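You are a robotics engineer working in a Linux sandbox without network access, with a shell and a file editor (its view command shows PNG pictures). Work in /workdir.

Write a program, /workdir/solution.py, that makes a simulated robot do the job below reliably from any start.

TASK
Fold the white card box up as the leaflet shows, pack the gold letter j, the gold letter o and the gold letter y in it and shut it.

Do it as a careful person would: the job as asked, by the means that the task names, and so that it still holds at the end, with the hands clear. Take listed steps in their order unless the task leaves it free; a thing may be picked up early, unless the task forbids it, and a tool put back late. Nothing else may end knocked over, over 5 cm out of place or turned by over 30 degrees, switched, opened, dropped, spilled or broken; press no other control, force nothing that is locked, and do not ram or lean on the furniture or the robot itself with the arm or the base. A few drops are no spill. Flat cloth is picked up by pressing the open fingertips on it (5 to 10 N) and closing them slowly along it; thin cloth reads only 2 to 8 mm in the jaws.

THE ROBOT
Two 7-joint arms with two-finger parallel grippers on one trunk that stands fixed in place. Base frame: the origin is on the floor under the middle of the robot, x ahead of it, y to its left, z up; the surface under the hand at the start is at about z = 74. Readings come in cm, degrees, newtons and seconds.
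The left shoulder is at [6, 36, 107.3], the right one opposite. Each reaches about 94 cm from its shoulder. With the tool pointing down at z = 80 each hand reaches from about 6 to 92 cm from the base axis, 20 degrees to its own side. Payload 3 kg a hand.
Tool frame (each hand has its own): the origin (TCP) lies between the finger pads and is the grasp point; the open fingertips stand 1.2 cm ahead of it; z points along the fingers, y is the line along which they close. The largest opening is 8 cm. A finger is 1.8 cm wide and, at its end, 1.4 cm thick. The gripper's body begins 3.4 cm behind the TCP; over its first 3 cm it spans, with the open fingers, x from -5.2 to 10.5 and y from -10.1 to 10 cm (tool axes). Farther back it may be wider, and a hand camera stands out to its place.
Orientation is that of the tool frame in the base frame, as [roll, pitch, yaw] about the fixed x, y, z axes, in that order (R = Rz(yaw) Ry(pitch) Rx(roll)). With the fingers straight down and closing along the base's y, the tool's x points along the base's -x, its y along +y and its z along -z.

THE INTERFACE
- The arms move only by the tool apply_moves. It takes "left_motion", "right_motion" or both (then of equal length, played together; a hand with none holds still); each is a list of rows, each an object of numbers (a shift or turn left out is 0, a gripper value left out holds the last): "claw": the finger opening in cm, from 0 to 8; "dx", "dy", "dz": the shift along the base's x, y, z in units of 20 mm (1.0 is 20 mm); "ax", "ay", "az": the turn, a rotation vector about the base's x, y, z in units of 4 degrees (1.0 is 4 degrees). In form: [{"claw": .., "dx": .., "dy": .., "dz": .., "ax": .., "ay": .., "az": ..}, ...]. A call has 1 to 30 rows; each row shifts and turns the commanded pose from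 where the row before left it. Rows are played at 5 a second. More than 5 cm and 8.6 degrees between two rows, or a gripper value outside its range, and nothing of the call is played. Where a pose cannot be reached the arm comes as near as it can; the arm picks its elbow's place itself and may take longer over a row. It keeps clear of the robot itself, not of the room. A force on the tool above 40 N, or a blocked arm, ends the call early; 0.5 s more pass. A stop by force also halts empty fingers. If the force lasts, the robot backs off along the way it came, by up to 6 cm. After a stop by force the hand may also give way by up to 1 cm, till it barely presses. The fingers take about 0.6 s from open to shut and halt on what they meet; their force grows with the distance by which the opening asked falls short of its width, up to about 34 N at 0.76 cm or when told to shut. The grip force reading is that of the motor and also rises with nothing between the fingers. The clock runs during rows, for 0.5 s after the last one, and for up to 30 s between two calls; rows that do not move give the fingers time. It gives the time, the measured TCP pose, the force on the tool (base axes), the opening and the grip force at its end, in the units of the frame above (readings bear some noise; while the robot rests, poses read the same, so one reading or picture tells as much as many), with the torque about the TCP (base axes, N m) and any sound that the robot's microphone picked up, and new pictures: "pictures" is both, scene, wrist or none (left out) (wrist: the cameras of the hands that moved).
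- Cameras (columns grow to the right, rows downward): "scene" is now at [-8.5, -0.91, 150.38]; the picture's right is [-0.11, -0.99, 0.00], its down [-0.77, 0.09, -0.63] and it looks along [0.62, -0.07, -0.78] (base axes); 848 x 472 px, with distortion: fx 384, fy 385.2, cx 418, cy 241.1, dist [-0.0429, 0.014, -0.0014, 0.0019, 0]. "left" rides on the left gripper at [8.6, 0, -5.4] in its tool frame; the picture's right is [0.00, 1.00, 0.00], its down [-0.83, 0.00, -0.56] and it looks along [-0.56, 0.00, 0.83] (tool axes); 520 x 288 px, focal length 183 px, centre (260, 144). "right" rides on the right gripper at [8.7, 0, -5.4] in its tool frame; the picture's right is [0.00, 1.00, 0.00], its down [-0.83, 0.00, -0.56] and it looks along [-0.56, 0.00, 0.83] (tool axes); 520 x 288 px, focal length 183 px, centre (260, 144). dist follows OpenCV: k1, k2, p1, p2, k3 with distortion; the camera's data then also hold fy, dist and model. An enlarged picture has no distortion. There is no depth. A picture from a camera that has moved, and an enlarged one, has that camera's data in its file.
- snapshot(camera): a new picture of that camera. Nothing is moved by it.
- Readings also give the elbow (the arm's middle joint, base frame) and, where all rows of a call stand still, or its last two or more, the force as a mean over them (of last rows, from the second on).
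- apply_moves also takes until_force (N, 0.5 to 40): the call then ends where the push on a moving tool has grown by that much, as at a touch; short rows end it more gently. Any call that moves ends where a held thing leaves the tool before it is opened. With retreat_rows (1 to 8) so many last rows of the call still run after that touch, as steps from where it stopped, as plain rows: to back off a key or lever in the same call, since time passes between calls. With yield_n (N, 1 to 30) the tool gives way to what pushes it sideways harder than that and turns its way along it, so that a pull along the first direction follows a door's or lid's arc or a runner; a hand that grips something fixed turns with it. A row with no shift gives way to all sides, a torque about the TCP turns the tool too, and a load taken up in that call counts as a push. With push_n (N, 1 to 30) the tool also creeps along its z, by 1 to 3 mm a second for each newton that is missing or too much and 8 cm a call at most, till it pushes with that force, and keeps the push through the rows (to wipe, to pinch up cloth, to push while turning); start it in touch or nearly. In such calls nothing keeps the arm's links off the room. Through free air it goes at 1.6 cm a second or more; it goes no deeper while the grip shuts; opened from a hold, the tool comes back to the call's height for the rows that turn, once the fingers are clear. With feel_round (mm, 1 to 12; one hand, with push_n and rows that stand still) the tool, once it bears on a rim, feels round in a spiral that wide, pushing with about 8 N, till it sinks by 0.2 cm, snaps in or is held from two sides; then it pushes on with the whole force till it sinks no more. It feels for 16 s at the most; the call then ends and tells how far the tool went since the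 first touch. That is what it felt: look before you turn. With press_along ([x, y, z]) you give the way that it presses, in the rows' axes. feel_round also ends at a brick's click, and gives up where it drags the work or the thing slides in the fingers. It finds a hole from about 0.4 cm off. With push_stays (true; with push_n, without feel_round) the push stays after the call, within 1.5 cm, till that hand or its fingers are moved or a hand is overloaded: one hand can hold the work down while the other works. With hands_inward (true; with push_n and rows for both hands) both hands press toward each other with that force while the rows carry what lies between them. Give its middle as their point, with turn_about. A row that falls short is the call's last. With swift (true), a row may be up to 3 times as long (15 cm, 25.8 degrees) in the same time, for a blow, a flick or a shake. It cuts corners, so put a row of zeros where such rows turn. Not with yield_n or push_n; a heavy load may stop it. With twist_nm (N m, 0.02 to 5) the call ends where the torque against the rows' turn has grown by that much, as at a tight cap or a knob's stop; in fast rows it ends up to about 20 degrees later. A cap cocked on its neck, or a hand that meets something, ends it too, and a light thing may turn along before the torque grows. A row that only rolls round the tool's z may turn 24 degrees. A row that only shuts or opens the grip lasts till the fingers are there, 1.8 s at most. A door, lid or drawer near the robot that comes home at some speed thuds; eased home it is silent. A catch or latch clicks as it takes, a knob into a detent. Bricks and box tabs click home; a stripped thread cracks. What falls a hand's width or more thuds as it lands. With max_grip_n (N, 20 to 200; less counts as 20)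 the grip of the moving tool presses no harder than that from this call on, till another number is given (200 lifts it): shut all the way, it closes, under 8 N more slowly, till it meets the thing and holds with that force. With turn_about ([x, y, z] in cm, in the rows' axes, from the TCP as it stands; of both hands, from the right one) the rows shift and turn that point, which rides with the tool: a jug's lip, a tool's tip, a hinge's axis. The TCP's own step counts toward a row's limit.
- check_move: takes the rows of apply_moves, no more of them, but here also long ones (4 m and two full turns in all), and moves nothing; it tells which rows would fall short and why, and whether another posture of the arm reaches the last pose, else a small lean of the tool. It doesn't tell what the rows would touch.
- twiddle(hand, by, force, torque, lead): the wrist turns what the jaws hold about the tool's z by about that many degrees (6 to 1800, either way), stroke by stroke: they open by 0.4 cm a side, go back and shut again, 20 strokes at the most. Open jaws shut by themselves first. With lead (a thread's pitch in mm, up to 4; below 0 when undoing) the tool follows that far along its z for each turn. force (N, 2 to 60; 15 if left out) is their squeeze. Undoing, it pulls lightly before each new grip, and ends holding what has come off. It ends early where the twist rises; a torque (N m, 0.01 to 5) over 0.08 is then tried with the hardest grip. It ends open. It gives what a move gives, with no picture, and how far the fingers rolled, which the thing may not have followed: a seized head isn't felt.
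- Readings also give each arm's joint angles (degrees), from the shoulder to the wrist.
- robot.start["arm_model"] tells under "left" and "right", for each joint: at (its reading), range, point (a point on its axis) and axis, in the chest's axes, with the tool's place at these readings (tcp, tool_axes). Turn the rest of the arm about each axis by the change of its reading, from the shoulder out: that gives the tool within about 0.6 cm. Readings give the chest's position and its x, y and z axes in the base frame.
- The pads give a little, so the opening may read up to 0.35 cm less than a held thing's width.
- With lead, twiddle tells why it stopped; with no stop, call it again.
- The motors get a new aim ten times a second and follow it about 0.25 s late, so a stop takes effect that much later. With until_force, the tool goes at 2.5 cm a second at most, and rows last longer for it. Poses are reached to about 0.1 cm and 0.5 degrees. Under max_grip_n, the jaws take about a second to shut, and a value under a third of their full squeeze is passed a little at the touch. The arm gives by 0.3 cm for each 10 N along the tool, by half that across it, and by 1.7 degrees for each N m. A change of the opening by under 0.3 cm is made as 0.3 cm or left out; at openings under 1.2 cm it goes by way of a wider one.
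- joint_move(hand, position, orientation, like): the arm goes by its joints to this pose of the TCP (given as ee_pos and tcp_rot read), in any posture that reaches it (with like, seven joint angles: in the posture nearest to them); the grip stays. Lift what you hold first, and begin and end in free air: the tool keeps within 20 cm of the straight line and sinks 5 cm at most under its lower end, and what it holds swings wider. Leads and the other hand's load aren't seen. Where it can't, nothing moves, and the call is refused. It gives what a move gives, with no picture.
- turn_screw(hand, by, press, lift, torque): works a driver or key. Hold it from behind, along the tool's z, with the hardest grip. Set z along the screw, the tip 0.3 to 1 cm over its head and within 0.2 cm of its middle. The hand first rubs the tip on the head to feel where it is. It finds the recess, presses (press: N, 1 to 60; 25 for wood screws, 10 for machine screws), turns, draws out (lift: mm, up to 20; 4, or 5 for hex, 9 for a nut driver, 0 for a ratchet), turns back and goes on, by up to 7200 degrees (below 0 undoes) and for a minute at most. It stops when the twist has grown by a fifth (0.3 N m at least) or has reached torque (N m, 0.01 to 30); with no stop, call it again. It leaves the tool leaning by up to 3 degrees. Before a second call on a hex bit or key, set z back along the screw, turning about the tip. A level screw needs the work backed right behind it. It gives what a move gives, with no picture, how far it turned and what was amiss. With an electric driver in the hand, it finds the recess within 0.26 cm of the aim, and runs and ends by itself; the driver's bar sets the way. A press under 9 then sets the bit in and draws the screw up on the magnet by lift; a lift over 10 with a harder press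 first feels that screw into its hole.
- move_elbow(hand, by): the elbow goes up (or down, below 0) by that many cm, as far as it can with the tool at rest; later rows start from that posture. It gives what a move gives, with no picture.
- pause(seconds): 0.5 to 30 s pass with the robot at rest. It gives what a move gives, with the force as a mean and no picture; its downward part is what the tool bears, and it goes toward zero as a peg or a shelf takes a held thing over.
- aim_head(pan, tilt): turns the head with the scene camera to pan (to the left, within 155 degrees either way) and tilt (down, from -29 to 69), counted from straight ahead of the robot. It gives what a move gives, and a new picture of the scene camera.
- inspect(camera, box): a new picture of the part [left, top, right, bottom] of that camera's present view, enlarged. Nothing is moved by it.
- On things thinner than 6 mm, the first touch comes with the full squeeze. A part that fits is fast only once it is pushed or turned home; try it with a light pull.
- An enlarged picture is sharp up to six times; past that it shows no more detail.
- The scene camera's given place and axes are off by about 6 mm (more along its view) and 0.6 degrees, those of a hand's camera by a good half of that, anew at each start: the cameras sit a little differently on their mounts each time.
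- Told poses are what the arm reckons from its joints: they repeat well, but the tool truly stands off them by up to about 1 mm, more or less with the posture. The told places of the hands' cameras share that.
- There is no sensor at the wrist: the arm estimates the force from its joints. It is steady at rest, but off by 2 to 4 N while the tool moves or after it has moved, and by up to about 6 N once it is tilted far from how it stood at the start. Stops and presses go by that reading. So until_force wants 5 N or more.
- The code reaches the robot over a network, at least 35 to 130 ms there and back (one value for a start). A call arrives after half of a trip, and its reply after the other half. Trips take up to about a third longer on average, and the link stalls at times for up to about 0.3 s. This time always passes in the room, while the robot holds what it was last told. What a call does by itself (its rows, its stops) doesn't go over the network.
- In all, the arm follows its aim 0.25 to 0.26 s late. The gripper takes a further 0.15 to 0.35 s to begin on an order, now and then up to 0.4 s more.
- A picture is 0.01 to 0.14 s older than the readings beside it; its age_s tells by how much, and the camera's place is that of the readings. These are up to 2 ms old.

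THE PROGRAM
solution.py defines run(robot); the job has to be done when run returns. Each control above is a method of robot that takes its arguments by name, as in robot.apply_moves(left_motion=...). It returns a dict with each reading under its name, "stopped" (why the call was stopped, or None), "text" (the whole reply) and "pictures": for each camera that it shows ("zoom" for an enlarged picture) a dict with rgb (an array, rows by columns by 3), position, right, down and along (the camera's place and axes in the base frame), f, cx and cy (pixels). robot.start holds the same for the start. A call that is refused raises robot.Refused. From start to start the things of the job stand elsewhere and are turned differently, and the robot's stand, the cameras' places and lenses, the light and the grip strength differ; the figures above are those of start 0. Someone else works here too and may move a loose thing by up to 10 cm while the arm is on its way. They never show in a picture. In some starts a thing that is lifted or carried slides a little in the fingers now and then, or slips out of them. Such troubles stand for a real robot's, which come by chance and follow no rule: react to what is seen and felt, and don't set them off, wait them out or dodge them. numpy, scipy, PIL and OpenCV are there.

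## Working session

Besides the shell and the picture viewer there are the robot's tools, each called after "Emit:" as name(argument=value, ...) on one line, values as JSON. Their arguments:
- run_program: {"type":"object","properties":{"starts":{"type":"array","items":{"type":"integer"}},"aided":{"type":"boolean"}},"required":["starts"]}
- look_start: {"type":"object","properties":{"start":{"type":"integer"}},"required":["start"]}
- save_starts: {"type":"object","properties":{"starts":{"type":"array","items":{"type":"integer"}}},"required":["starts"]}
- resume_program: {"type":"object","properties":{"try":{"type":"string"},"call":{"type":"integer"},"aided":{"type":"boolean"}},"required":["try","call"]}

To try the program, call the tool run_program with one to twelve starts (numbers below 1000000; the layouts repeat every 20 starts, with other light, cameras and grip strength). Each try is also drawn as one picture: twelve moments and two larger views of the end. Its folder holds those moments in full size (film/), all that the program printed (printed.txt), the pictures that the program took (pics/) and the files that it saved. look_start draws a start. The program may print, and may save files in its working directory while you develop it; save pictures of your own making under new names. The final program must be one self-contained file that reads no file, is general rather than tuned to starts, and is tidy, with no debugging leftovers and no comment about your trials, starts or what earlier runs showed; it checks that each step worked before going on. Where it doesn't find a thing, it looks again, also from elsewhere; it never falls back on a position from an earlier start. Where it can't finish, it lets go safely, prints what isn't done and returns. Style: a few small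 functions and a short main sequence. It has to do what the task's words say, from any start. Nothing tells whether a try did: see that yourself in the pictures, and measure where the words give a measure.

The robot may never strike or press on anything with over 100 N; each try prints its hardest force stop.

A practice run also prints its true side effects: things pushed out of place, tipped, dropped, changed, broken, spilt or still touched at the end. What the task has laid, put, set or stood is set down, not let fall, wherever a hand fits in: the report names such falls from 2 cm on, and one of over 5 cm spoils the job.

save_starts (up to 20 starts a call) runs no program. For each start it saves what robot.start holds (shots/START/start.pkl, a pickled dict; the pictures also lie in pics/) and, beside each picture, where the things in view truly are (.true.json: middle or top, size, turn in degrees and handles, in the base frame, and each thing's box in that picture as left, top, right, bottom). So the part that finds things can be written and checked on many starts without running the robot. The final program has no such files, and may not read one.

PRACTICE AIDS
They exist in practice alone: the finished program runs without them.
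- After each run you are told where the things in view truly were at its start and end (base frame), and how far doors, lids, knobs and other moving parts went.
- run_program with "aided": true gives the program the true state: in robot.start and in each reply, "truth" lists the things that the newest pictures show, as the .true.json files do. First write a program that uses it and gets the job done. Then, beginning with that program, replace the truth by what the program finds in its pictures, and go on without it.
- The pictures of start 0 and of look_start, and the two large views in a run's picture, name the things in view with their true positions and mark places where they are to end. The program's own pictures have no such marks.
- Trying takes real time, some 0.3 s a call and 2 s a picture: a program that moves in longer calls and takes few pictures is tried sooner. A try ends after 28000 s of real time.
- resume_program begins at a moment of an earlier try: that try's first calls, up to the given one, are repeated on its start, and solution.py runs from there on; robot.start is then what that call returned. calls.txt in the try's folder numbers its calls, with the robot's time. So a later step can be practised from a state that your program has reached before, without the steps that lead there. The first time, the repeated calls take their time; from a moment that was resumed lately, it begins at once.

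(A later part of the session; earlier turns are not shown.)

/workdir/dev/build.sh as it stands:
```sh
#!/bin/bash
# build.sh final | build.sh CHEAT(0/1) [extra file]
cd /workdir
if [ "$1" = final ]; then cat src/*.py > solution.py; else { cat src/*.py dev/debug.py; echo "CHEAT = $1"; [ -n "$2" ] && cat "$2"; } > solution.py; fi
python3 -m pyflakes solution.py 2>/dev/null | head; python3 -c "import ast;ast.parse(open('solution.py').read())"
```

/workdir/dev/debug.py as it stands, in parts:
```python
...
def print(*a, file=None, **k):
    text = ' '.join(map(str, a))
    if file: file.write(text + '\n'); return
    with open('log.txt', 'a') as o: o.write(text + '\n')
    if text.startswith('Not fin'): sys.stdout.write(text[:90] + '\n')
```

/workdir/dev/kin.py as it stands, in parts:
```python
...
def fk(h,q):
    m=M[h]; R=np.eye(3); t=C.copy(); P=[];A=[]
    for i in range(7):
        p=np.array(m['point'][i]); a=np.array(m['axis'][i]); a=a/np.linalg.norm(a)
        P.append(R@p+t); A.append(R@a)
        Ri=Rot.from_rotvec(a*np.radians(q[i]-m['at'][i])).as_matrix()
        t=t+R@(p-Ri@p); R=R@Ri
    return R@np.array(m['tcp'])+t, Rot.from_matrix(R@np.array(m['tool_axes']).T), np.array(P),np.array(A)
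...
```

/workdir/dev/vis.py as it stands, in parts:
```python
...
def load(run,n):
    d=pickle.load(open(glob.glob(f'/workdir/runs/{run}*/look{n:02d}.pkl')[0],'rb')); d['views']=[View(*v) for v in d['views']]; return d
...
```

```bash
cd /workdir; cat dev/debug.py; cat dev/log.py; cat dev/res.py; cat dev/fake2.py; nproc; free -g
```

```text
# ================= dev only
import pickle, time, os, sys, inspect as _inspect
NAMES = {'front wall': 'front', 'wall top': 'rim', 'inner wall': 'inner', 'back wall': 'back', 'lid': 'lid', 'lid flap': 'flap'}
for _w, _s in (('left', 1), ('right', -1)):
    NAMES.update({f'{_w} side': ('side', _s), f'{_w} lid wing': ('wing', _s), f'{_w} front ear': ('ear', _s, 1), f'{_w} back ear': ('ear', _s, -1)})
TRUE, THINGS, LOG = {}, {}, dict(n=0, calls=0, fmax={}, notes=[])
def short(k): return k if isinstance(k, str) else k[0][0] + ('F' if k[1] > 0 else 'N') + ('' if len(k) < 3 else 'f' if k[2] > 0 else 'b')
def note_truth(reply):
    for t in reply.get('truth') or []:
        THINGS[t['name']] = t
        if t['name'] == 'white card box': TRUE.update(x=t['centre'][0], y=t['centre'][1], z=75.2, yaw=t['yaw'] % 360 - 180)
        elif t['name'][15:] in NAMES and t['name'].startswith('white card box'): TRUE[NAMES[t['name'][15:]]] = t['now']
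class Spy:
    def __init__(s, robot): s.robot = robot; s.start = robot.start; s.Refused = robot.Refused; note_truth(s.start)
    def __getattr__(s, k):
        f = getattr(s.robot, k)
        def call(**kw):
            r = f(**kw); LOG['calls'] += 1; note_truth(r)
            fr = [x for x in _inspect.stack(0) if x.function not in ('call', 'move', 'go', '_move', 'touch_down', 'press', 'pinch', 'rise', 'wait')]
            tag = f'{fr[0].function}:{fr[0].lineno}'
            if k == 'apply_moves':
                for h in ('left', 'right'):
                    F = np.linalg.norm(r[h + '_contact_force'])
                    if h + '_motion' in kw and 'push_n' not in kw and F > LOG['fmax'].get(h, (12,))[0]: LOG['fmax'][h] = (round(F), tag)
                for l in r['text'].split('\n'):
                    if 'out of reach' in l: LOG['notes'].append(tag + ' ' + l[:5] + ' ' + l[l.find('can:') + 4:][:110])
                    if l.startswith('heard'): LOG['notes'].append(tag + ' ' + l)
                if r['stopped'] and 'as was asked' not in r['stopped']: LOG['notes'].append(tag + ' ' + r['stopped'][:62])
                with open('trace.txt', 'a') as o:
                    print(LOG['calls'], tag, *[f"{h[0]} {np.round(r[h+'_ee_pos'],2)} F{np.round(r[h+'_contact_force']).astype(int)} g{r[h+'_finger_gap']}/{r[h+'_grasp_force']} q{np.round(r[h+'_joint angles']).astype(int)}" for h in ('left', 'right') if h + '_motion' in kw], file=o)
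            return r
        return call
_init, _look, _survey, _fit = Arms.__init__, Bench.look, Bench.survey, fit
def _i(s, robot): _init(s, Spy(robot))
Arms.__init__ = _i
def report(s, tag, prior, folds, views):
    LOG['n'] += 1; hinges = [k for f in folds for k in f]
    pickle.dump(dict(tag=tag, prior=prior, hinges=hinges, folds=folds, views=[(v.camera, v.picture) for v in views], true=dict(TRUE), shape=dict(s.shape), white=s.white), open('look%02d.pkl' % LOG['n'], 'wb'))
    line = f"{LOG['calls']} t{s.reply['clock']:.0f} {tag} a{s.agreed:.0f}"
    if TRUE:
        d = turn(Z, -prior['yaw']).apply([TRUE['x'] - prior['x'], TRUE['y'] - prior['y'], 0])
        line += ' ' + ' '.join(f'{short(k)}={TRUE.get(k, 0):.0f}' for k in hinges) + f" mv {d[0]:.1f},{d[1]:.1f},{TRUE['yaw'] - prior['yaw']:.0f} err " + ' '.join('%.2f' % (s.shape[k] - TRUE[k]) for k in ('x', 'y')) + ' %.1f' % (s.shape['yaw'] - TRUE['yaw'])
        if not CHEAT: line += ' ' + ' '.join(f'{short(k)}:{s.shape.get(k, 0):.0f}/{TRUE[k]:.0f}' for k in PANELS if k in TRUE and abs(s.shape.get(k, 0) - TRUE[k]) > 5)
    else: line += ' ' + ' '.join(f'{short(k)}~{s.shape.get(k, 0):.0f}' for k in hinges) + ' @%.1f,%.1f,%.1f' % tuple(s.shape[k] for k in ('x', 'y', 'yaw'))
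    print(line, *[f'{h[0]}F{f}@{t}' for h, (f, t) in LOG['fmax'].items()], *LOG['notes'], flush=True); LOG['fmax'].clear(); LOG['notes'].clear()
    if CHEAT and TRUE:
        s.shape.update({k: v for k, v in TRUE.items() if k in PANELS})
        if max(abs(s.shape[k] - TRUE[k]) for k in 'xy') > .15 or abs(s.shape['yaw'] - TRUE['yaw']) > .9: s.shape.update({k: TRUE[k] for k in ('x', 'y', 'yaw')})
def _l(s, *hinges):
    prior = dict(s.shape); tag = ([x.frame.f_locals['action'].__name__ for x in _inspect.stack(0) if 'action' in x.frame.f_locals] + ['look'])[0]
    r = _look(s, *hinges); report(s, tag, prior, hinges, s.views()); return r
Bench.look = _l
def _f(views, shape, *a, **k):
    if len(views) > 3: LOG['cal'] = (views, dict(shape))
    return _fit(views, shape, *a, **k)
fit = _f
def _s(s):
    r = _survey(s); report(s, 'survey z%.2f' % s.shape['z'], LOG['cal'][1], [], LOG['cal'][0]); return r
Bench.survey = _s

_spot = find_letter
def find_letter(bench, view, name):
    spot = _spot(bench, view, name); LOG['n'] += 1
    pickle.dump(dict(name=name, view=(view.camera, view.picture), shape=dict(bench.shape), white=bench.white, things=dict(THINGS)), open('letter%02d.pkl' % LOG['n'], 'wb'))
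    t = THINGS.get('gold letter ' + name); o, R = bench.frame()
    tr = '' if not t else 'true %.1f,%.1f,%.1f,%.0f t%d' % (*R.inv().apply(np.array(t['centre']) - o), (t['yaw'] - bench.shape['yaw']) % 360, t['tilt'])
    print(LOG['calls'], name, spot and '%.1f,%.1f,%d' % tuple(spot), tr, 'yaw%.0f' % hand_yaw(bench.left.pose()), *[f'{h[0]}F{f}@{t}' for h, (f, t) in LOG['fmax'].items()], *LOG['notes'], flush=True); LOG['fmax'].clear(); LOG['notes'].clear()
    return spot

_carry = carry_letter
def carry_letter(bench, *a):
    LOG['notes'].append('grip %s/%s' % (bench.left.reading('finger_gap'), bench.left.reading('grasp_force'))); return _carry(bench, *a)

_search = Bench.search
def _se(s, reach):
    _search(s, reach); LOG['n'] += 1; v, = s.views()
    pickle.dump(dict(view=(v.camera, v.picture), shape=dict(s.shape), true=dict(TRUE)), open('search%02d.pkl' % LOG['n'], 'wb'))
    LOG['notes'].append('search' + (' %.1f,%.1f,%.0f' % tuple(s.shape[k] - TRUE[k] for k in ('x', 'y', 'yaw')) if TRUE else ''))
Bench.search = _se

def print(*a, file=None, **k):
    text = ' '.join(map(str, a))
    if file: file.write(text + '\n'); return
    with open('log.txt', 'a') as o: o.write(text + '\n')
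    if text.startswith('Not fin'): sys.stdout.write(text[:90] + '\n')
# log.py RUN [all|start..]: compact view of the logs; ordinary looks are reduced to their angles
import sys,glob,re
for d in sorted(glob.glob(f'/workdir/runs/{sys.argv[1]}_*'),key=lambda d:int(re.findall(r'start(\d+)',d)[0])):
    st=re.findall(r'start(\d+)',d)[0]
    sel=[a for a in sys.argv[2:] if a.isdigit()]
    if sel and st not in sel: continue
    out=[]
    try: L=open(d+'/log.txt').read().splitlines()
    except OSError: print(st,'no log'); continue
    if 'all' in sys.argv: print(st,*L,sep='\n'); continue
    for l in L:
        l=re.sub(r'\S+ stopped in row \d+ \((\w)\w+ hand\): the held thing.{0,22}','',l); l=re.sub(r'heard: ?',' ',l)
        l=re.sub(r'(\w+:\d+) (l|r)\w+ +row \d+ \(row \d+: (?:the arm )?([^;]*); short by ([\d.]+) cm and ([\d.]+) degrees\)?',r'[\1 \2 \3 \4/\5]',l)
        l=re.sub(r'stopped in row.*?passed its( limit at \d+ N)?( \(the readings.*one)?',r'STOP\1',l); l=re.sub(r'(rim|inner):-?\d+/-?\d+','',l)
        m=re.match(r'(\d+) t(\d+) (\w+)( z\S+)? a\d+ (.*?) ?mv (\S+),(\S+),(\S+) err (\S+) (\S+) (\S+)(.*)',l)
        if m:
            s='/'.join(re.findall(r'=(-?\d+)',m[5])) or m[3][:4]+(m[4] or '')
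            if m[3]!='survey' and (max(abs(float(m[6])),abs(float(m[7])))>.7 or abs(float(m[8]))>2): s+=f'(mv {m[6]},{m[7]},{m[8]})'
            if max(abs(float(m[9])),abs(float(m[10])))>.25 or abs(float(m[11]))>1: s+=f'(ERR {m[9]},{m[10]},{m[11]})'
            rest=m[12] if m[3]!='survey' else re.sub(r'search \S+','',m[12])
            rest=re.sub(r'[lr]F1\d@\S+','',rest); rest=re.sub(r'\b\w+:(-?\d+)/(-?\d+)',lambda x:x[0] if abs(int(x[1])-int(x[2]))>(14 if 'flap' in x[0] else 9) else '',rest)
            rest=re.sub(r'lock_front_wall:\d+ +click.*?(?=\[|$| [lr]F)','C ',rest); rest=' '.join(rest.split())
            out.append(s+(f' <{m[1]} {m[3][:9]} {rest}>' if rest.strip('C ') else rest.strip()))
        elif (m:=re.match(r'(\d+) ([joy]) (\S+) true (\S+),(\S+),(\S+),(\S+) t(\d+) yaw(\S+)(.*)',l)):
            if m[3]=='None': s='None'
            else:
                u,v,y=map(float,m[3].split(',')); e=max(abs(u-float(m[4])),abs(v-float(m[5])))
                s=(f'{u:.1f},{v:.1f}' if v<8 else f'{u:.0f},{v:.0f}' if m[9]=='-90' else 'y'+m[9])+(f'(ERR{e:.1f})' if e>.3 else '')+(f'(tilt{m[8]} z{m[6]})' if int(m[8])>3 else '')
            out.append(m[2]+':'+s+' '.join(['']+m[10].split()))
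        else: out.append('{'+' '.join(l.split())+'}')
    print(f'== {st}:',*out)
# res.py RUNFOLDER CALL [CHEAT] < body : builds solution.py that resumes with the bench state of that call
import sys,glob,pickle,re,subprocess,textwrap,numpy as np
sys.path.insert(0,'/workdir/dev')
d='/workdir/runs/'+sys.argv[1]; call=int(sys.argv[2]); cheat=sys.argv[3] if len(sys.argv)>3 else '0'
lines=[l for l in open(d+'/log.txt') if re.match(r'\d+ t\d+ ',l)]
looks=sorted(glob.glob(d+'/look*.pkl'))
i=max(k for k,l in enumerate(lines) if int(l.split()[0])<=call)
P=pickle.load(open(looks[i],'rb')); agreed=float(re.search(r' a(-?\d+)',lines[i])[1])
if 'white' in P: white=P['white']
else:
    import vis
    S=pickle.load(open(looks[0],'rb')); v=[vis.View(*v) for v in S['views'] if v[0]=='left'][0]
    white=np.median(v.plan(S['shape'],np.arange(-6,7),np.arange(-6,7),0),axis=(1,2))
body=sys.stdin.read()
open('/tmp/extra.py','w').write(f'''
def show(bench, tag, *keys):
    bench.reply = {{**bench.reply}}
    r = bench.robot.snapshot(camera='scene')
    h = bench.left
    print(LOG['calls'], tag, *[f'{{short(k)}}={{TRUE.get(k, 0):.0f}}' for k in keys], 'L', np.round(h.pose().at, 2), np.round(h.reading('contact_force')).astype(int), 'g', h.reading('finger_gap'), h.reading('grasp_force'), *LOG['notes']); LOG['notes'].clear()
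def run(robot):
    bench = Bench(robot); LOG['calls'] = {call}
    bench.shape = { {k:round(float(v),3) for k,v in P['shape'].items()} !r}
    bench.white = np.array({list(map(float,white))}); bench.agreed = {agreed}
    try:
{textwrap.indent(body,' '*8)}
    except (Trouble, robot.Refused) as trouble:
        print(f'Not finished: {{trouble}}')
''')
subprocess.run(['/workdir/dev/build.sh',cheat,'/tmp/extra.py']); print(lines[i][:80])
# kinematic dry run of the final program: fake2.py [starts]
import sys,glob,io,contextlib,traceback
sys.path.insert(0,'/workdir/dev')
import fake, numpy as np, types
from multiprocessing import Pool
m=types.ModuleType('m'); exec(compile(''.join(open(f).read() for f in sorted(glob.glob('/workdir/src/*.py'))),'solution','exec'),m.__dict__)
def one(i):
    f=fake.Fake(i); b=f.T['white card box']
    def survey(s):
        for h in (s.right,s.left): h.get_ready()
        s.shape=dict(x=b['centre'][0],y=b['centre'][1],z=75.2,yaw=b['yaw']%360-180); s.park(0,-4); s.park(170,4); s.park()
    def look(s,*folds):
        s.park()
        for a in folds: s.shape.update(a)
        if 'flap' in s.shape and folds and ('back' not in folds[-1]): s.shape.update(back=0,lid=2)
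    m.Bench.survey=survey; m.Bench.look=look; m.Bench.views=lambda s:[]; m.pack=lambda *a:None; m.picture_from=lambda b,*w:b.left.go(*w); m.gold_map=lambda *a:np.zeros((9,9),bool); m.clearance=lambda g:lambda p:-abs(p[:,0].mean()-(1.5,-1.5,4.8,-4.8)[i%4])
    m.Hand.pinch=lambda s,p,w,**k:s.go(p.opened(0),step=.3)
    def td(s,p,above=.5,below=1.6): s.go(p); return 0
    m.Hand.touch_down=td
    go=m.Hand.go
    m.run(f)
    out=[]
    for k,th in(('arms',1.5),('leaf',1.0),('reach',1),('joint',4)):
        L={}
        for kk,v,t in f.log:
            if kk==k: L[t]=min(v,L.get(t,99))
        L=sorted((v,t) for t,v in L.items()); out.append(k+' '+' '.join(f'{v:.1f}@{t}' for j,(v,t) in enumerate(L[:5]) if j==0 or v<th))
    return f"{i} ({b['centre'][0]:.0f},{b['centre'][1]:.0f}) "+' | '.join(out)
if __name__=='__main__':
    with Pool(2) as p:
        for r in p.imap(one,list(map(int,sys.argv[1:] or (0,10,3,16,13,12,15,4)))): print(r,flush=True)
2
               total        used        free      shared  buff/cache   available
Mem:               3           0           3           0           0           3
Swap:              0           0           0
```

```bash
cd /workdir; cat dev/kin.py; cat dev/fake.py | head -120; ls runs | tail -30
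```

```text
import numpy as np,pickle,sys
sys.path.insert(0,'/workdir/dev')
from lib import *
S=pickle.load(open('/workdir/shots/0/start.pkl','rb')); M=S['arm_model']; C=np.array([0,0,107.32])
def fk(h,q):
    m=M[h]; R=np.eye(3); t=C.copy(); P=[];A=[]
    for i in range(7):
        p=np.array(m['point'][i]); a=np.array(m['axis'][i]); a=a/np.linalg.norm(a)
        P.append(R@p+t); A.append(R@a)
        Ri=Rot.from_rotvec(a*np.radians(q[i]-m['at'][i])).as_matrix()
        t=t+R@(p-Ri@p); R=R@Ri
    return R@np.array(m['tcp'])+t, Rot.from_matrix(R@np.array(m['tool_axes']).T), np.array(P),np.array(A)
def swivel(h,P):
    s,e,w=P[0],P[3],P[4]; n=(w-s)/np.linalg.norm(w-s); up=Z-n*(Z@n); up/=np.linalg.norm(up); side=np.cross(up,n)*(1 if h=='left' else -1)
    return np.degrees(np.arctan2((e-s)@side,(e-s)@up))
def ik(h,q,p,R,sw=None,n=60):
    q=np.array(q,float)
    for _ in range(n):
        p0,R0,P,A=fk(h,q)
        e=np.r_[(p-p0)/30,(R*R0.inv()).as_rotvec()]; Jm=np.vstack([np.cross(A,p0-P).T/30,A.T])
        if sw is not None:
            s0=swivel(h,P); g=[(swivel(h,fk(h,q+.1*np.eye(7)[i])[2])-s0)/.1 for i in range(7)]
            e=np.r_[e,np.radians(sw-s0)*.5]; Jm=np.vstack([Jm,np.array(g)*.5])
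        if np.linalg.norm(e)<1e-4: break
        e*=min(1,.1/np.linalg.norm(e))
        q+=np.degrees(Jm.T@np.linalg.solve(Jm@Jm.T+1e-4*np.eye(len(e)),e))
    return q,np.linalg.norm(e)
if __name__=='__main__':
    for h,q,p in(('left',[-7,67,65,111,-71,60,89],[50,16,98]),('right',[-29,77,67,89,-81,64,60],[50,-30,98])):
        f=fk(h,q); print(h,f[0],f[2][3],swivel(h,f[2]))
        for sw in (None,40,50,60):
            q2,e=ik(h,q,np.array(p,float),DOWN,sw); f=fk(h,q2); print('  ',np.round(q2),round(e,4),f[2][3],round(swivel(h,f[2])))
import sys,io,contextlib,json,importlib.util,traceback
sys.path.insert(0,'/workdir/dev')
from coll import *
def truth(i):
    T={}
    for c in ('scene','left','right'):
        for t in json.load(open(f'/workdir/shots/{i}/pics/000_{c}.true.json'))['things']: T[t['name']]=t
    return T
class Fake:
    class Refused(Exception): pass
    def __init__(s,i):
        s.S=pickle.load(open(f'/workdir/shots/{i}/start.pkl','rb')); s.T=truth(i); s.n=0; s.log=[]
        s.q={h:np.array(s.S[h+'_joint angles']) for h in READY}; s.g={h:8 for h in READY}
        s.pose={h:(np.array(s.S[h+'_ee_pos']),Rot.from_euler('xyz',s.S[h+'_tcp_rot'],degrees=True)) for h in READY}
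        b=s.T['white card box']; F=rv(Z,b['yaw']-180); c=np.array([*b['centre'][:2],75.2])+F.apply([26.4,-2.6,0]); yaw=b['yaw']-180
        if 'box leaflet' in s.T: c=np.array([*s.T['box leaflet']['centre'][:2],75.2]); yaw=s.T['box leaflet']['yaw']+90
        s.leaf=(c,rv(Z,yaw)); s.start=dict(s.reply(),pictures=dict(s.S['pictures'],zoom=None))
    def reply(s,stopped=None):
        r=dict(stopped=stopped,text='',clock=s.n,truth=list(s.T.values()),pictures=dict(s.S['pictures'],zoom=None))
        for h in READY:
            r.update({h+'_ee_pos':s.pose[h][0].tolist(),h+'_tcp_rot':s.pose[h][1].as_euler('xyz',degrees=True).tolist(),h+'_contact_force':[0,0,0],h+'_finger_gap':s.g[h],h+'_joint angles':s.q[h].tolist(),h+'_elbow':[0,0,0]})
        return r
    def joint_move(s,hand,position,orientation,like=None):
        s.pose[hand]=(np.array(position,float),Rot.from_euler('xyz',orientation,degrees=True)); s.q[hand]=ik(hand,like if like is not None else s.q[hand],*s.pose[hand])[0]; return s.reply()
    def apply_moves(s,left_motion=None,right_motion=None,until_force=None,**k):
        s.n+=1; rows={h:m for h,m in(('left',left_motion),('right',right_motion)) if m}; N=len(next(iter(rows.values())))
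        if until_force: N=max(1,int(N*.48))
        fr=[f for f in traceback.extract_stack() if 'solution' in f.filename and f.name not in('move','run','both','go','fold','fold_walls','fold_lid','shut')]; tag=f'{fr[0].name}' if fr else 'run'
        acc=0
        for i in range(N):
            for h,m in rows.items():
                r=m[i]; d=np.array([r.get(k,0) for k in('dx','dy','dz')])*2; a=np.array([r.get(k,0) for k in('ax','ay','az')])*4
                s.pose[h]=(s.pose[h][0]+d,Rot.from_rotvec(a,degrees=True)*s.pose[h][1]); s.g[h]=r.get('claw',s.g[h]); acc+=np.linalg.norm(d)+np.linalg.norm(a)*.3
            if acc<4 and i<N-1: continue
            acc=0
            for h in rows:
                s.q[h],e=ik(h,s.q[h],*s.pose[h],n=12); q=s.q[h]; rg=np.array(M[h]['range']); lim=np.minimum(q-rg[:,0],rg[:,1]-q); P=fk(h,q)[2]
                s.log.append(('reach',71.9-np.linalg.norm(P[4]-P[0])-(e*30 if e>.01 else 0),tag+h[0])); s.log.append(('joint',lim.min(),tag+h[0]+str(lim.argmin()+1)))
                S_,na=spheres(h,q,gap=s.g[h]); S_[:,:3]+=0; L=s.leaf[1].inv().apply(S_[:,:3]-s.leaf[0]); L[:,0]+=26.4
                t=np.clip(((L[:,0]-17)*.485+L[:,2]*.874),0,30.3); near=np.c_[17+.485*t,np.clip(L[:,1],-21,21),.874*t]
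                s.log.append(('leaf',(np.linalg.norm(L-near,axis=1)*np.where((L[:,0]>near[:,0]+.01)&(L[:,2]<26)&(abs(L[:,1])<21),-1,1)-S_[:,3]).min(),tag+h[0]))
            c,w=clear(s.q['left'],s.q['right'],gl=s.g['left'],gr=s.g['right'],who=True); s.log.append(('arms',c,tag+w))
        return s.reply('as much as was asked' if until_force else None)
    def __getattr__(s,k): return lambda *a,**kw:s.reply()
if __name__=='__main__':
    sp=importlib.util.spec_from_file_location('solution','/workdir/solution.py'); m=importlib.util.module_from_spec(sp); sp.loader.exec_module(m)
    for i in map(int,sys.argv[1:] or (10,3,16,13,12,15,4,0)):
        f=Fake(i)
        with contextlib.redirect_stdout(io.StringIO()): m.run(f)
        out=[]
        for k,th in(('arms',2),('leaf',1.2),('reach',1),('joint',5)):
            L={}
            for kk,v,t in f.log:
                if kk==k: L[t]=min(v,L.get(t,99))
            L=sorted((v,t) for t,v in L.items()); out.append(k+' '+' '.join(f'{v:.1f}@{t}' for j,(v,t) in enumerate(L[:4]) if j==0 or v<th))
        print(i,' | '.join(out))
064_start12
064_start15
064_start20
064_start3
064_start9
065_start20
066_start20
067_start20
068_start20
069_start20
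070_start9
071_start9
072_start23
072_start24
072_start30
072_start32
072_start35
072_start38
073_start20
074_start30
075_start30
076_start30
077_start41
077_start43
077_start44
077_start46
077_start52
077_start53
077_start55
077_start56
```

```bash
cd /workdir; python3 dev/log.py 077 52 | cut -c1-1500; cat runs/077_start52/log.txt | cut -c1-220 | head -20; sed -n 25,75p runs/077_start52/trace.txt | cut -c1-130; python3 - <<'E'
import json
for i in range(20):
    T={}
    for c in ('scene','left','right'):
        for t in json.load(open(f'/workdir/shots/{i}/pics/000_{c}.true.json'))['things']: T[t['name']]=t
    b=T['white card box']; print(i,[round(x,1) for x in b['centre'][:2]],round(b['yaw']%360-180), end=' | ')
E
```

```text
== 52: surv z75.16 look 22 29 27 27 <76 stand_sid [stand_side:589 r would meet the robot's body 2.7/6.0] [stand_side:590 r would meet the robot's body 0.7/1.0]> 27 <88 stand_sid [stand_side:589 r would meet the robot's body 0.9/2.0] [stand_side:590 r would meet the robot's body 0.7/1.0]> 27 <100 stand_sid [stand_side:589 r would meet the robot's body 2.1/5.0] [stand_side:590 r would meet the robot's body 0.7/1.0]> 27 <112 stand_sid [stand_side:589 r would meet the robot's body 1.6/4.0] [stand_side:590 r would meet the robot's body 0.6/1.0]> {Not finished: could not stand side}
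15 t41 survey z75.16 a237  mv -1.7,0.6,0 err -0.01 -0.08 0.1  search 1.8,-0.6,-0 search 1.7,-0.6,-0
21 t56 look a225  mv 0.1,-0.0,-0 err 0.01 -0.01 0.4 
35 t85 lift_side a225 sF=22 mv -0.0,0.0,-0 err -0.06 -0.06 0.2 
49 t116 lift_side a209 sF=29 mv -0.0,0.1,-0 err 0.00 -0.00 0.3 
64 t147 lift_side a228 sN=27 mv -0.0,0.1,-0 err 0.03 -0.10 0.3 sN:21/27
76 t178 stand_side a229 sN=27 mv -0.0,0.0,-0 err -0.00 -0.02 0.3 sN:22/27 stand_side:589 right  row 11 (row 11: the arm would meet the robot's body; short by 2.7 cm and 6.0 degrees) stand_side:590 right  row 1 (row 1: th
88 t209 stand_side a232 sN=27 mv 0.0,0.0,-0 err 0.04 -0.02 0.3 sN:20/27 stand_side:589 right  row 10 (row 10: the arm would meet the robot's body; short by 0.9 cm and 2.0 degrees) stand_side:590 right  row 1 (row 1: the 
100 t241 stand_side a215 sN=27 mv 0.1,0.0,-0 err -0.06 -0.03 0.3 sN:21/27 stand_side:589 right  row 10 (row 10: the arm would meet the robot's body; short by 2.1 cm and 5.0 degrees) stand_side:590 right  row 1 (row 1: th
112 t272 stand_side a228 sN=27 mv 0.1,-0.1,-0 err -0.04 -0.05 0.3 sN:19/27 stand_side:589 right  row 10 (row 10: the arm would meet the robot's body; short by 1.6 cm and 4.0 degrees) stand_side:590 right  row 1 (row 1: t
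Not finished: could not stand side
33 park:467 l [ 33.53 -12.42  86.07] F[ 2 -1 -2] g8.0/0.1 q[-20  67  76 129 -87  46  18]
34 park:467 r [ 57.67 -14.3   87.12] F[ 0  2 -2] g0.0/35.0 q[-45  49  71 124 -66  53  49]
35 park:468 l [41.55 -3.47 97.11] F[ 1  0 -2] g8.0/0.1 q[-37  61  93 128 -65  67  -1] r [ 41.81 -42.34 100.03] F[ 0  5 -2] g8.0/0.
36 pin:527 l [ 33.61 -12.51  83.87] F[1 0 0] g8.0/0.0 q[-18  68  73 128 -90  44  20]
37 pin:528 l [ 33.54 -12.48  77.34] F[3 0 2] g8.0/0.0 q[-14  73  65 125 -98  41  22]
38 pin:528 l [ 33.55 -12.45  76.93] F[ 2 -1  3] g8.0/0.0 q[-14  73  64 124 -98  41  22]
39 pin:529 l [ 33.55 -12.46  76.9 ] F[ 2  3 24] g8.0/0.0 q[-14  73  64 124 -98  40  22]
40 peel:538 r [ 57.35 -14.39  83.4 ] F[-1  2 -1] g0.0/34.5 q[-43  53  67 123 -72  52  53]
41 peel:539 r [ 57.27 -14.42  78.43] F[1 4 0] g0.0/34.2 q[-39  57  61 121 -78  49  56]
42 peel:539 r [ 57.27 -14.41  76.54] F[0 2 0] g0.0/35.1 q[-37  58  58 120 -80  48  57]
43 peel:544 r [ 57.42 -14.44  76.56] F[1 2 0] g0.0/34.7 q[-37  58  58 120 -80  47  57]
44 peel:546 r [ 56.5  -14.41  76.64] F[3 2 1] g0.0/34.6 q[-38  58  58 122 -80  46  58]
45 peel:551 r [ 54.09 -14.45  79.37] F[6 1 0] g0.0/34.5 q[-41  53  62 128 -78  46  59]
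46 peel:553 r [ 57.7  -14.35  82.77] F[ 0  2 -1] g0.0/34.6 q[-42  53  65 123 -72  50  53]
47 park:467 l [ 33.54 -12.55  86.24] F[ 1  1 -3] g8.0/0.0 q[-20  66  75 129 -86  45  18]
48 park:467 r [ 57.69 -14.46  87.04] F[ 0  2 -1] g0.0/34.9 q[-45  49  70 124 -67  52  50]
49 park:468 l [41.63 -3.44 97.13] F[0 0 0] g8.0/0.0 q[-37  60  93 128 -64  66  -2] r [ 41.72 -42.45 100.04] F[-2  3 -1] g8.0/0.0 q
50 lift_side:571 r [ 30.61 -25.4   89.04] F[1 0 0] g0.0/22.6 q[-105   45  112  169  -46   56   34]
51 pin:527 l [ 44.84 -11.88  83.77] F[2 0 0] g8.0/0.1 q[-18  72  73 114 -80  53 -19]
52 pin:528 l [ 44.77 -11.87  77.34] F[1 0 2] g8.0/0.1 q[-16  77  67 112 -86  49 -17]
53 pin:528 l [ 44.81 -11.87  77.33] F[2 1 1] g8.0/0.1 q[-15  77  67 111 -86  49 -17]
54 pin:529 l [ 44.86 -11.89  77.12] F[ 1  3 25] g8.0/0.1 q[-15  77  67 111 -84  49 -19]
55 peel:538 r [ 25.86 -14.46  83.41] F[-1  3 -1] g0.0/22.8 q[-70  20 100 170 -42  25  57]
56 peel:539 r [ 25.79 -14.43  78.33] F[-1  1  0] g0.0/23.0 q[-15  14  46 168 -42  10  58]
57 peel:539 r [ 25.73 -14.46  75.33] F[-1  1  0] g0.0/22.6 q[  4  21  24 163 -60   6  72]
58 peel:544 r [ 25.85 -14.42  75.92] F[ 0  1 -1] g0.0/22.9 q[  2  19  27 164 -57   7  70]
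59 peel:546 r [ 26.46 -14.46  75.87] F[-1  3 -1] g0.0/23.2 q[  1  20  27 163 -56   8  68]
60 peel:551 r [ 29.21 -14.49  80.5 ] F[-4  0  2] g0.0/23.1 q[-33  11  65 166 -27  16  43]
61 peel:553 r [ 25.64 -14.48  82.88] F[ 1  2 -1] g0.0/22.8 q[-71  15 104 171 -33  20  51]
62 park:467 l [ 44.84 -11.92  86.06] F[ 0 -1 -1] g8.0/0.1 q[-19  71  75 115 -78  54 -19]
63 park:467 r [ 25.74 -14.45  87.17] F[ 0  2 -1] g0.0/23.2 q[-86  29 118 171 -39  35  56]
64 park:468 l [41.58 -3.39 97.09] F[ 1  0 -1] g8.0/0.0 q[-37  59  93 128 -64  65  -2] r [ 41.82 -42.44 100.15] F[-2  1 -1] g8.0/0.
65 pin:527 l [41.52 -0.91 83.81] F[2 0 0] g8.0/0.1 q[-39  67  74 135 -85  45   2]
66 pin:528 l [41.57 -0.92 77.32] F[1 0 0] g8.0/0.1 q[-34  71  65 131 -93  41   5]
67 pin:528 l [41.6  -0.89 76.93] F[1 0 1] g8.0/0.0 q[-34  71  64 131 -94  41   5]
68 pin:529 l [41.6  -0.9  76.88] F[ 0  4 23] g8.0/0.1 q[-33  71  64 131 -93  40   5]
69 stand_side:589 r [ 28.63 -20.12  88.84] F[0 1 0] g0.0/34.8 q[-102   44  113  174  -49   42   37]
70 stand_side:590 r [ 28.66 -20.13  88.86] F[0 1 0] g0.0/35.4 q[-102   44  113  174  -49   42   37]
71 stand_side:590 r [ 35.65 -15.67  78.89] F[1 2 0] g0.0/34.8 q[-16  18  35 160 -48   4  54]
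73 stand_side:593 r [ 30.1  -15.63  84.09] F[0 3 0] g0.0/35.1 q[-76  19  98 170 -36  17  47]
74 park:467 l [41.61 -0.93 86.23] F[ 0  0 -2] g8.0/0.1 q[-40  65  77 136 -81  45   1]
75 park:467 r [ 30.08 -15.68  87.18] F[0 3 0] g0.0/34.8 q[-89  28 110 170 -40  27  50]
76 park:468 l [41.56 -3.41 97.11] F[2 0 0] g8.0/0.1 q[-38  58  92 129 -63  64  -2] r [ 41.68 -42.45 100.14] F[0 2 0] g8.0/0.1 q[-1
77 pin:527 l [41.51 -0.93 83.77] F[2 0 0] g8.0/0.0 q[-38  66  73 135 -84  44   2]
78 pin:528 l [41.53 -0.9  77.21] F[ 1 -2  0] g8.0/0.1 q[-33  70  64 131 -93  40   5]
79 pin:528 l [41.58 -0.85 76.92] F[ 1 -2  0] g8.0/0.1 q[-33  70  64 131 -93  40   5]
80 pin:529 l [41.59 -0.86 76.87] F[-1  3 27] g8.0/0.2 q[-33  70  64 131 -93  39   5]
81 stand_side:589 r [ 28.98 -20.85  89.25] F[ 0  1 -1] g0.0/33.6 q[-104   45  114  174  -49   44   34]
82 stand_side:590 r [ 29.03 -20.86  89.27] F[ 0  1 -1] g0.0/33.1 q[-104   45  114  174  -49   44   34]
83 stand_side:590 r [ 35.6  -15.58  78.88] F[0 2 0] g0.0/32.7 q[-17  18  35 160 -48   4  54]
85 stand_side:593 r [ 30.   -15.6   84.02] F[-1  2  0] g0.0/32.8 q[-76  19  98 170 -36  17  48]
0 [56.5, -11.9] -3 | 1 [53.7, -10.5] 4 | 2 [56.1, -15.8] 5 | 3 [62.8, -24.3] 4 | 4 [57.3, -2.0] -1 | 5 [53.5, -14.7] 0 | 6 [44.9, -10.7] -4 | 7 [53.1, -7.3] 0 | 8 [60.2, -9.3] 2 | 9 [51.1, -10.6] -5 | 10 [68.0, -19.8] 6 | 11 [54.5, -9.1] 4 | 12 [43.1, -17.3] 0 | 13 [61.3, -21.1] -3 | 14 [52.7, -5.0] 0 | 15 [47.0, -5.7] -6 | 16 [67.6, -10.0] 0 | 17 [58.6, -14.7] 1 | 18 [48.3, -16.4] 3 | 19 [56.1, -10.0] 3 | 
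```

```bash
cd /workdir; grep -E "stand_side|hold_side|fold_ear" runs/072_start32/trace.txt | grep " r \[" | awk 'NR<=40' | cut -c1-120; python3 - <<'E'
import sys; sys.path.insert(0,'/workdir/dev')
from kin import *
print(M['right']['range']); 
p,R,P,A=fk('right',M['right']['at']); print(np.round(P,1),np.round(A,2),p)
E
```

```text
52 stand_side:585 r [ 26.12 -15.65  78.01] F[0 0 0] g0.0/21.2 q[ -5  13  52 171  40   0  -5]
53 stand_side:586 r [ 35.49 -15.79  79.22] F[-11  -2  13] g0.0/21.0 q[  5  12  30 164  20   1   4]
55 stand_side:589 r [ 30.08 -15.72  84.13] F[-1 -1 -1] g0.0/21.6 q[ -6  -9  54 169  51  21 -12]
63 stand_side:585 r [ 57.49 -15.31  77.87] F[-2  0  0] g0.0/31.7 q[  7  31  13 130  -3  10  10]
64 stand_side:586 r [ 48.14 -15.57  79.34] F[ 5 -1 12] g0.0/31.4 q[  3  21  20 144   2  12   8]
66 stand_side:589 r [ 53.5  -15.47  84.13] F[0 0 0] g0.0/31.6 q[  3  18  19 139   1  17   9]
70 hold_side:601 r [ 32.43 -22.14  79.32] F[0 0 0] g4.01/0.0 q[  15    7   22  165   81    7 -134]
71 hold_side:602 r [ 33.25 -22.19  79.32] F[0 0 0] g0.27/39.8 q[  14    8   21  165   78    7 -132]
72 hold_side:603 r [ 33.3  -22.2   79.29] F[-1  0 14] g0.27/40.1 q[  14    8   21  165   76    8 -131]
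85 fold_ear:620 r [ 30.69 -28.94  80.07] F[ 0 -1  0] g0.0/29.2 q[ -36   -1   55  172   52   19 -123]
86 fold_ear:621 r [ 36.96 -23.19  80.07] F[ 1 -2  0] g0.0/29.5 q[-29  10  48 163  25  16 -97]
88 fold_ear:623 r [ 36.09 -29.1   85.08] F[ 0  0 -1] g0.0/29.2 q[ -35  -11   49  166   42   34 -116]
94 hold_side:601 r [ 51.5  -22.04  79.42] F[0 0 1] g3.97/0.1 q[-24  26  35 142  -9  15 -75]
95 hold_side:602 r [ 50.71 -22.01  79.42] F[-1  1 -1] g0.27/39.9 q[-25  25  35 144  -8  14 -75]
96 hold_side:603 r [ 50.76 -22.02  79.37] F[-4  0 18] g0.27/39.8 q[-24  25  35 144  -9  14 -75]
109 fold_ear:620 r [ 53.52 -28.75  80.11] F[0 0 1] g0.0/31.7 q[-28  24  32 145  -1   6 -90]
110 fold_ear:621 r [ 47.08 -23.25  80.09] F[-2 -1  1] g0.0/31.3 q[-21  19  34 155   2  -1 -83]
112 fold_ear:623 r [ 48.15 -29.06  85.11] F[ 0 -1  0] g0.0/31.2 q[-58  12  63 157   7   9 -94]
119 hold_side:601 r [ 51.65 -21.97  79.37] F[ 0 -1  0] g4.01/0.1 q[-117  -30  137  136   66   34 -127]
120 hold_side:602 r [ 50.88 -21.98  79.38] F[0 1 1] g0.27/40.1 q[-116  -29  137  138   66   34 -127]
121 hold_side:603 r [ 50.91 -21.99  79.37] F[-2  2 17] g0.27/40.3 q[-116  -29  137  138   66   34 -128]
134 hold_side:601 r [ 51.75 -21.92  79.43] F[0 0 1] g3.95/0.0 q[-114  -31  135  136   67   36 -128]
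135 hold_side:602 r [ 50.96 -21.95  79.44] F[1 0 0] g0.27/40.1 q[-114  -30  134  137   67   35 -128]
136 hold_side:603 r [ 51.   -21.94  79.42] F[-1  0 20] g0.27/40.0 q[-114  -30  134  137   68   35 -128]
152 hold_side:601 r [ 46.02 -24.98  79.41] F[0 0 1] g3.95/0.1 q[-79  72  72 146 -91  54 -17]
153 hold_side:602 r [ 45.28 -24.85  79.42] F[ 0  0 -1] g0.27/39.9 q[-80  72  72 148 -92  54 -16]
154 hold_side:603 r [ 45.31 -24.83  79.39] F[-2 -3 18] g0.27/39.6 q[-80  72  72 148 -92  54 -16]
[[-164.0, 164.0], [-99.0, 99.0], [-164.0, 164.0], [6.0, 174.0], [-164.0, 164.0], [-33.0, 179.0], [-209.0, 119.0]]
[[  6.  -36.  107.3]
 [  6.  -36.  107.3]
 [ -0.6 -38.  138.1]
 [  6.7 -34.7 140. ]
 [ 41.1 -19.8 128.3]
 [ 41.1 -19.8 128.3]
 [ 49.2 -16.3 117.6]] [[ 0.    0.    1.  ]
 [-0.29  0.96  0.  ]
 [-0.21 -0.06  0.98]
 [-0.41  0.91 -0.03]
 [ 0.8   0.34 -0.49]
 [-0.39  0.92  0.  ]
 [ 0.    0.   -1.  ]] [ 49.24 -16.29 107.62]
```

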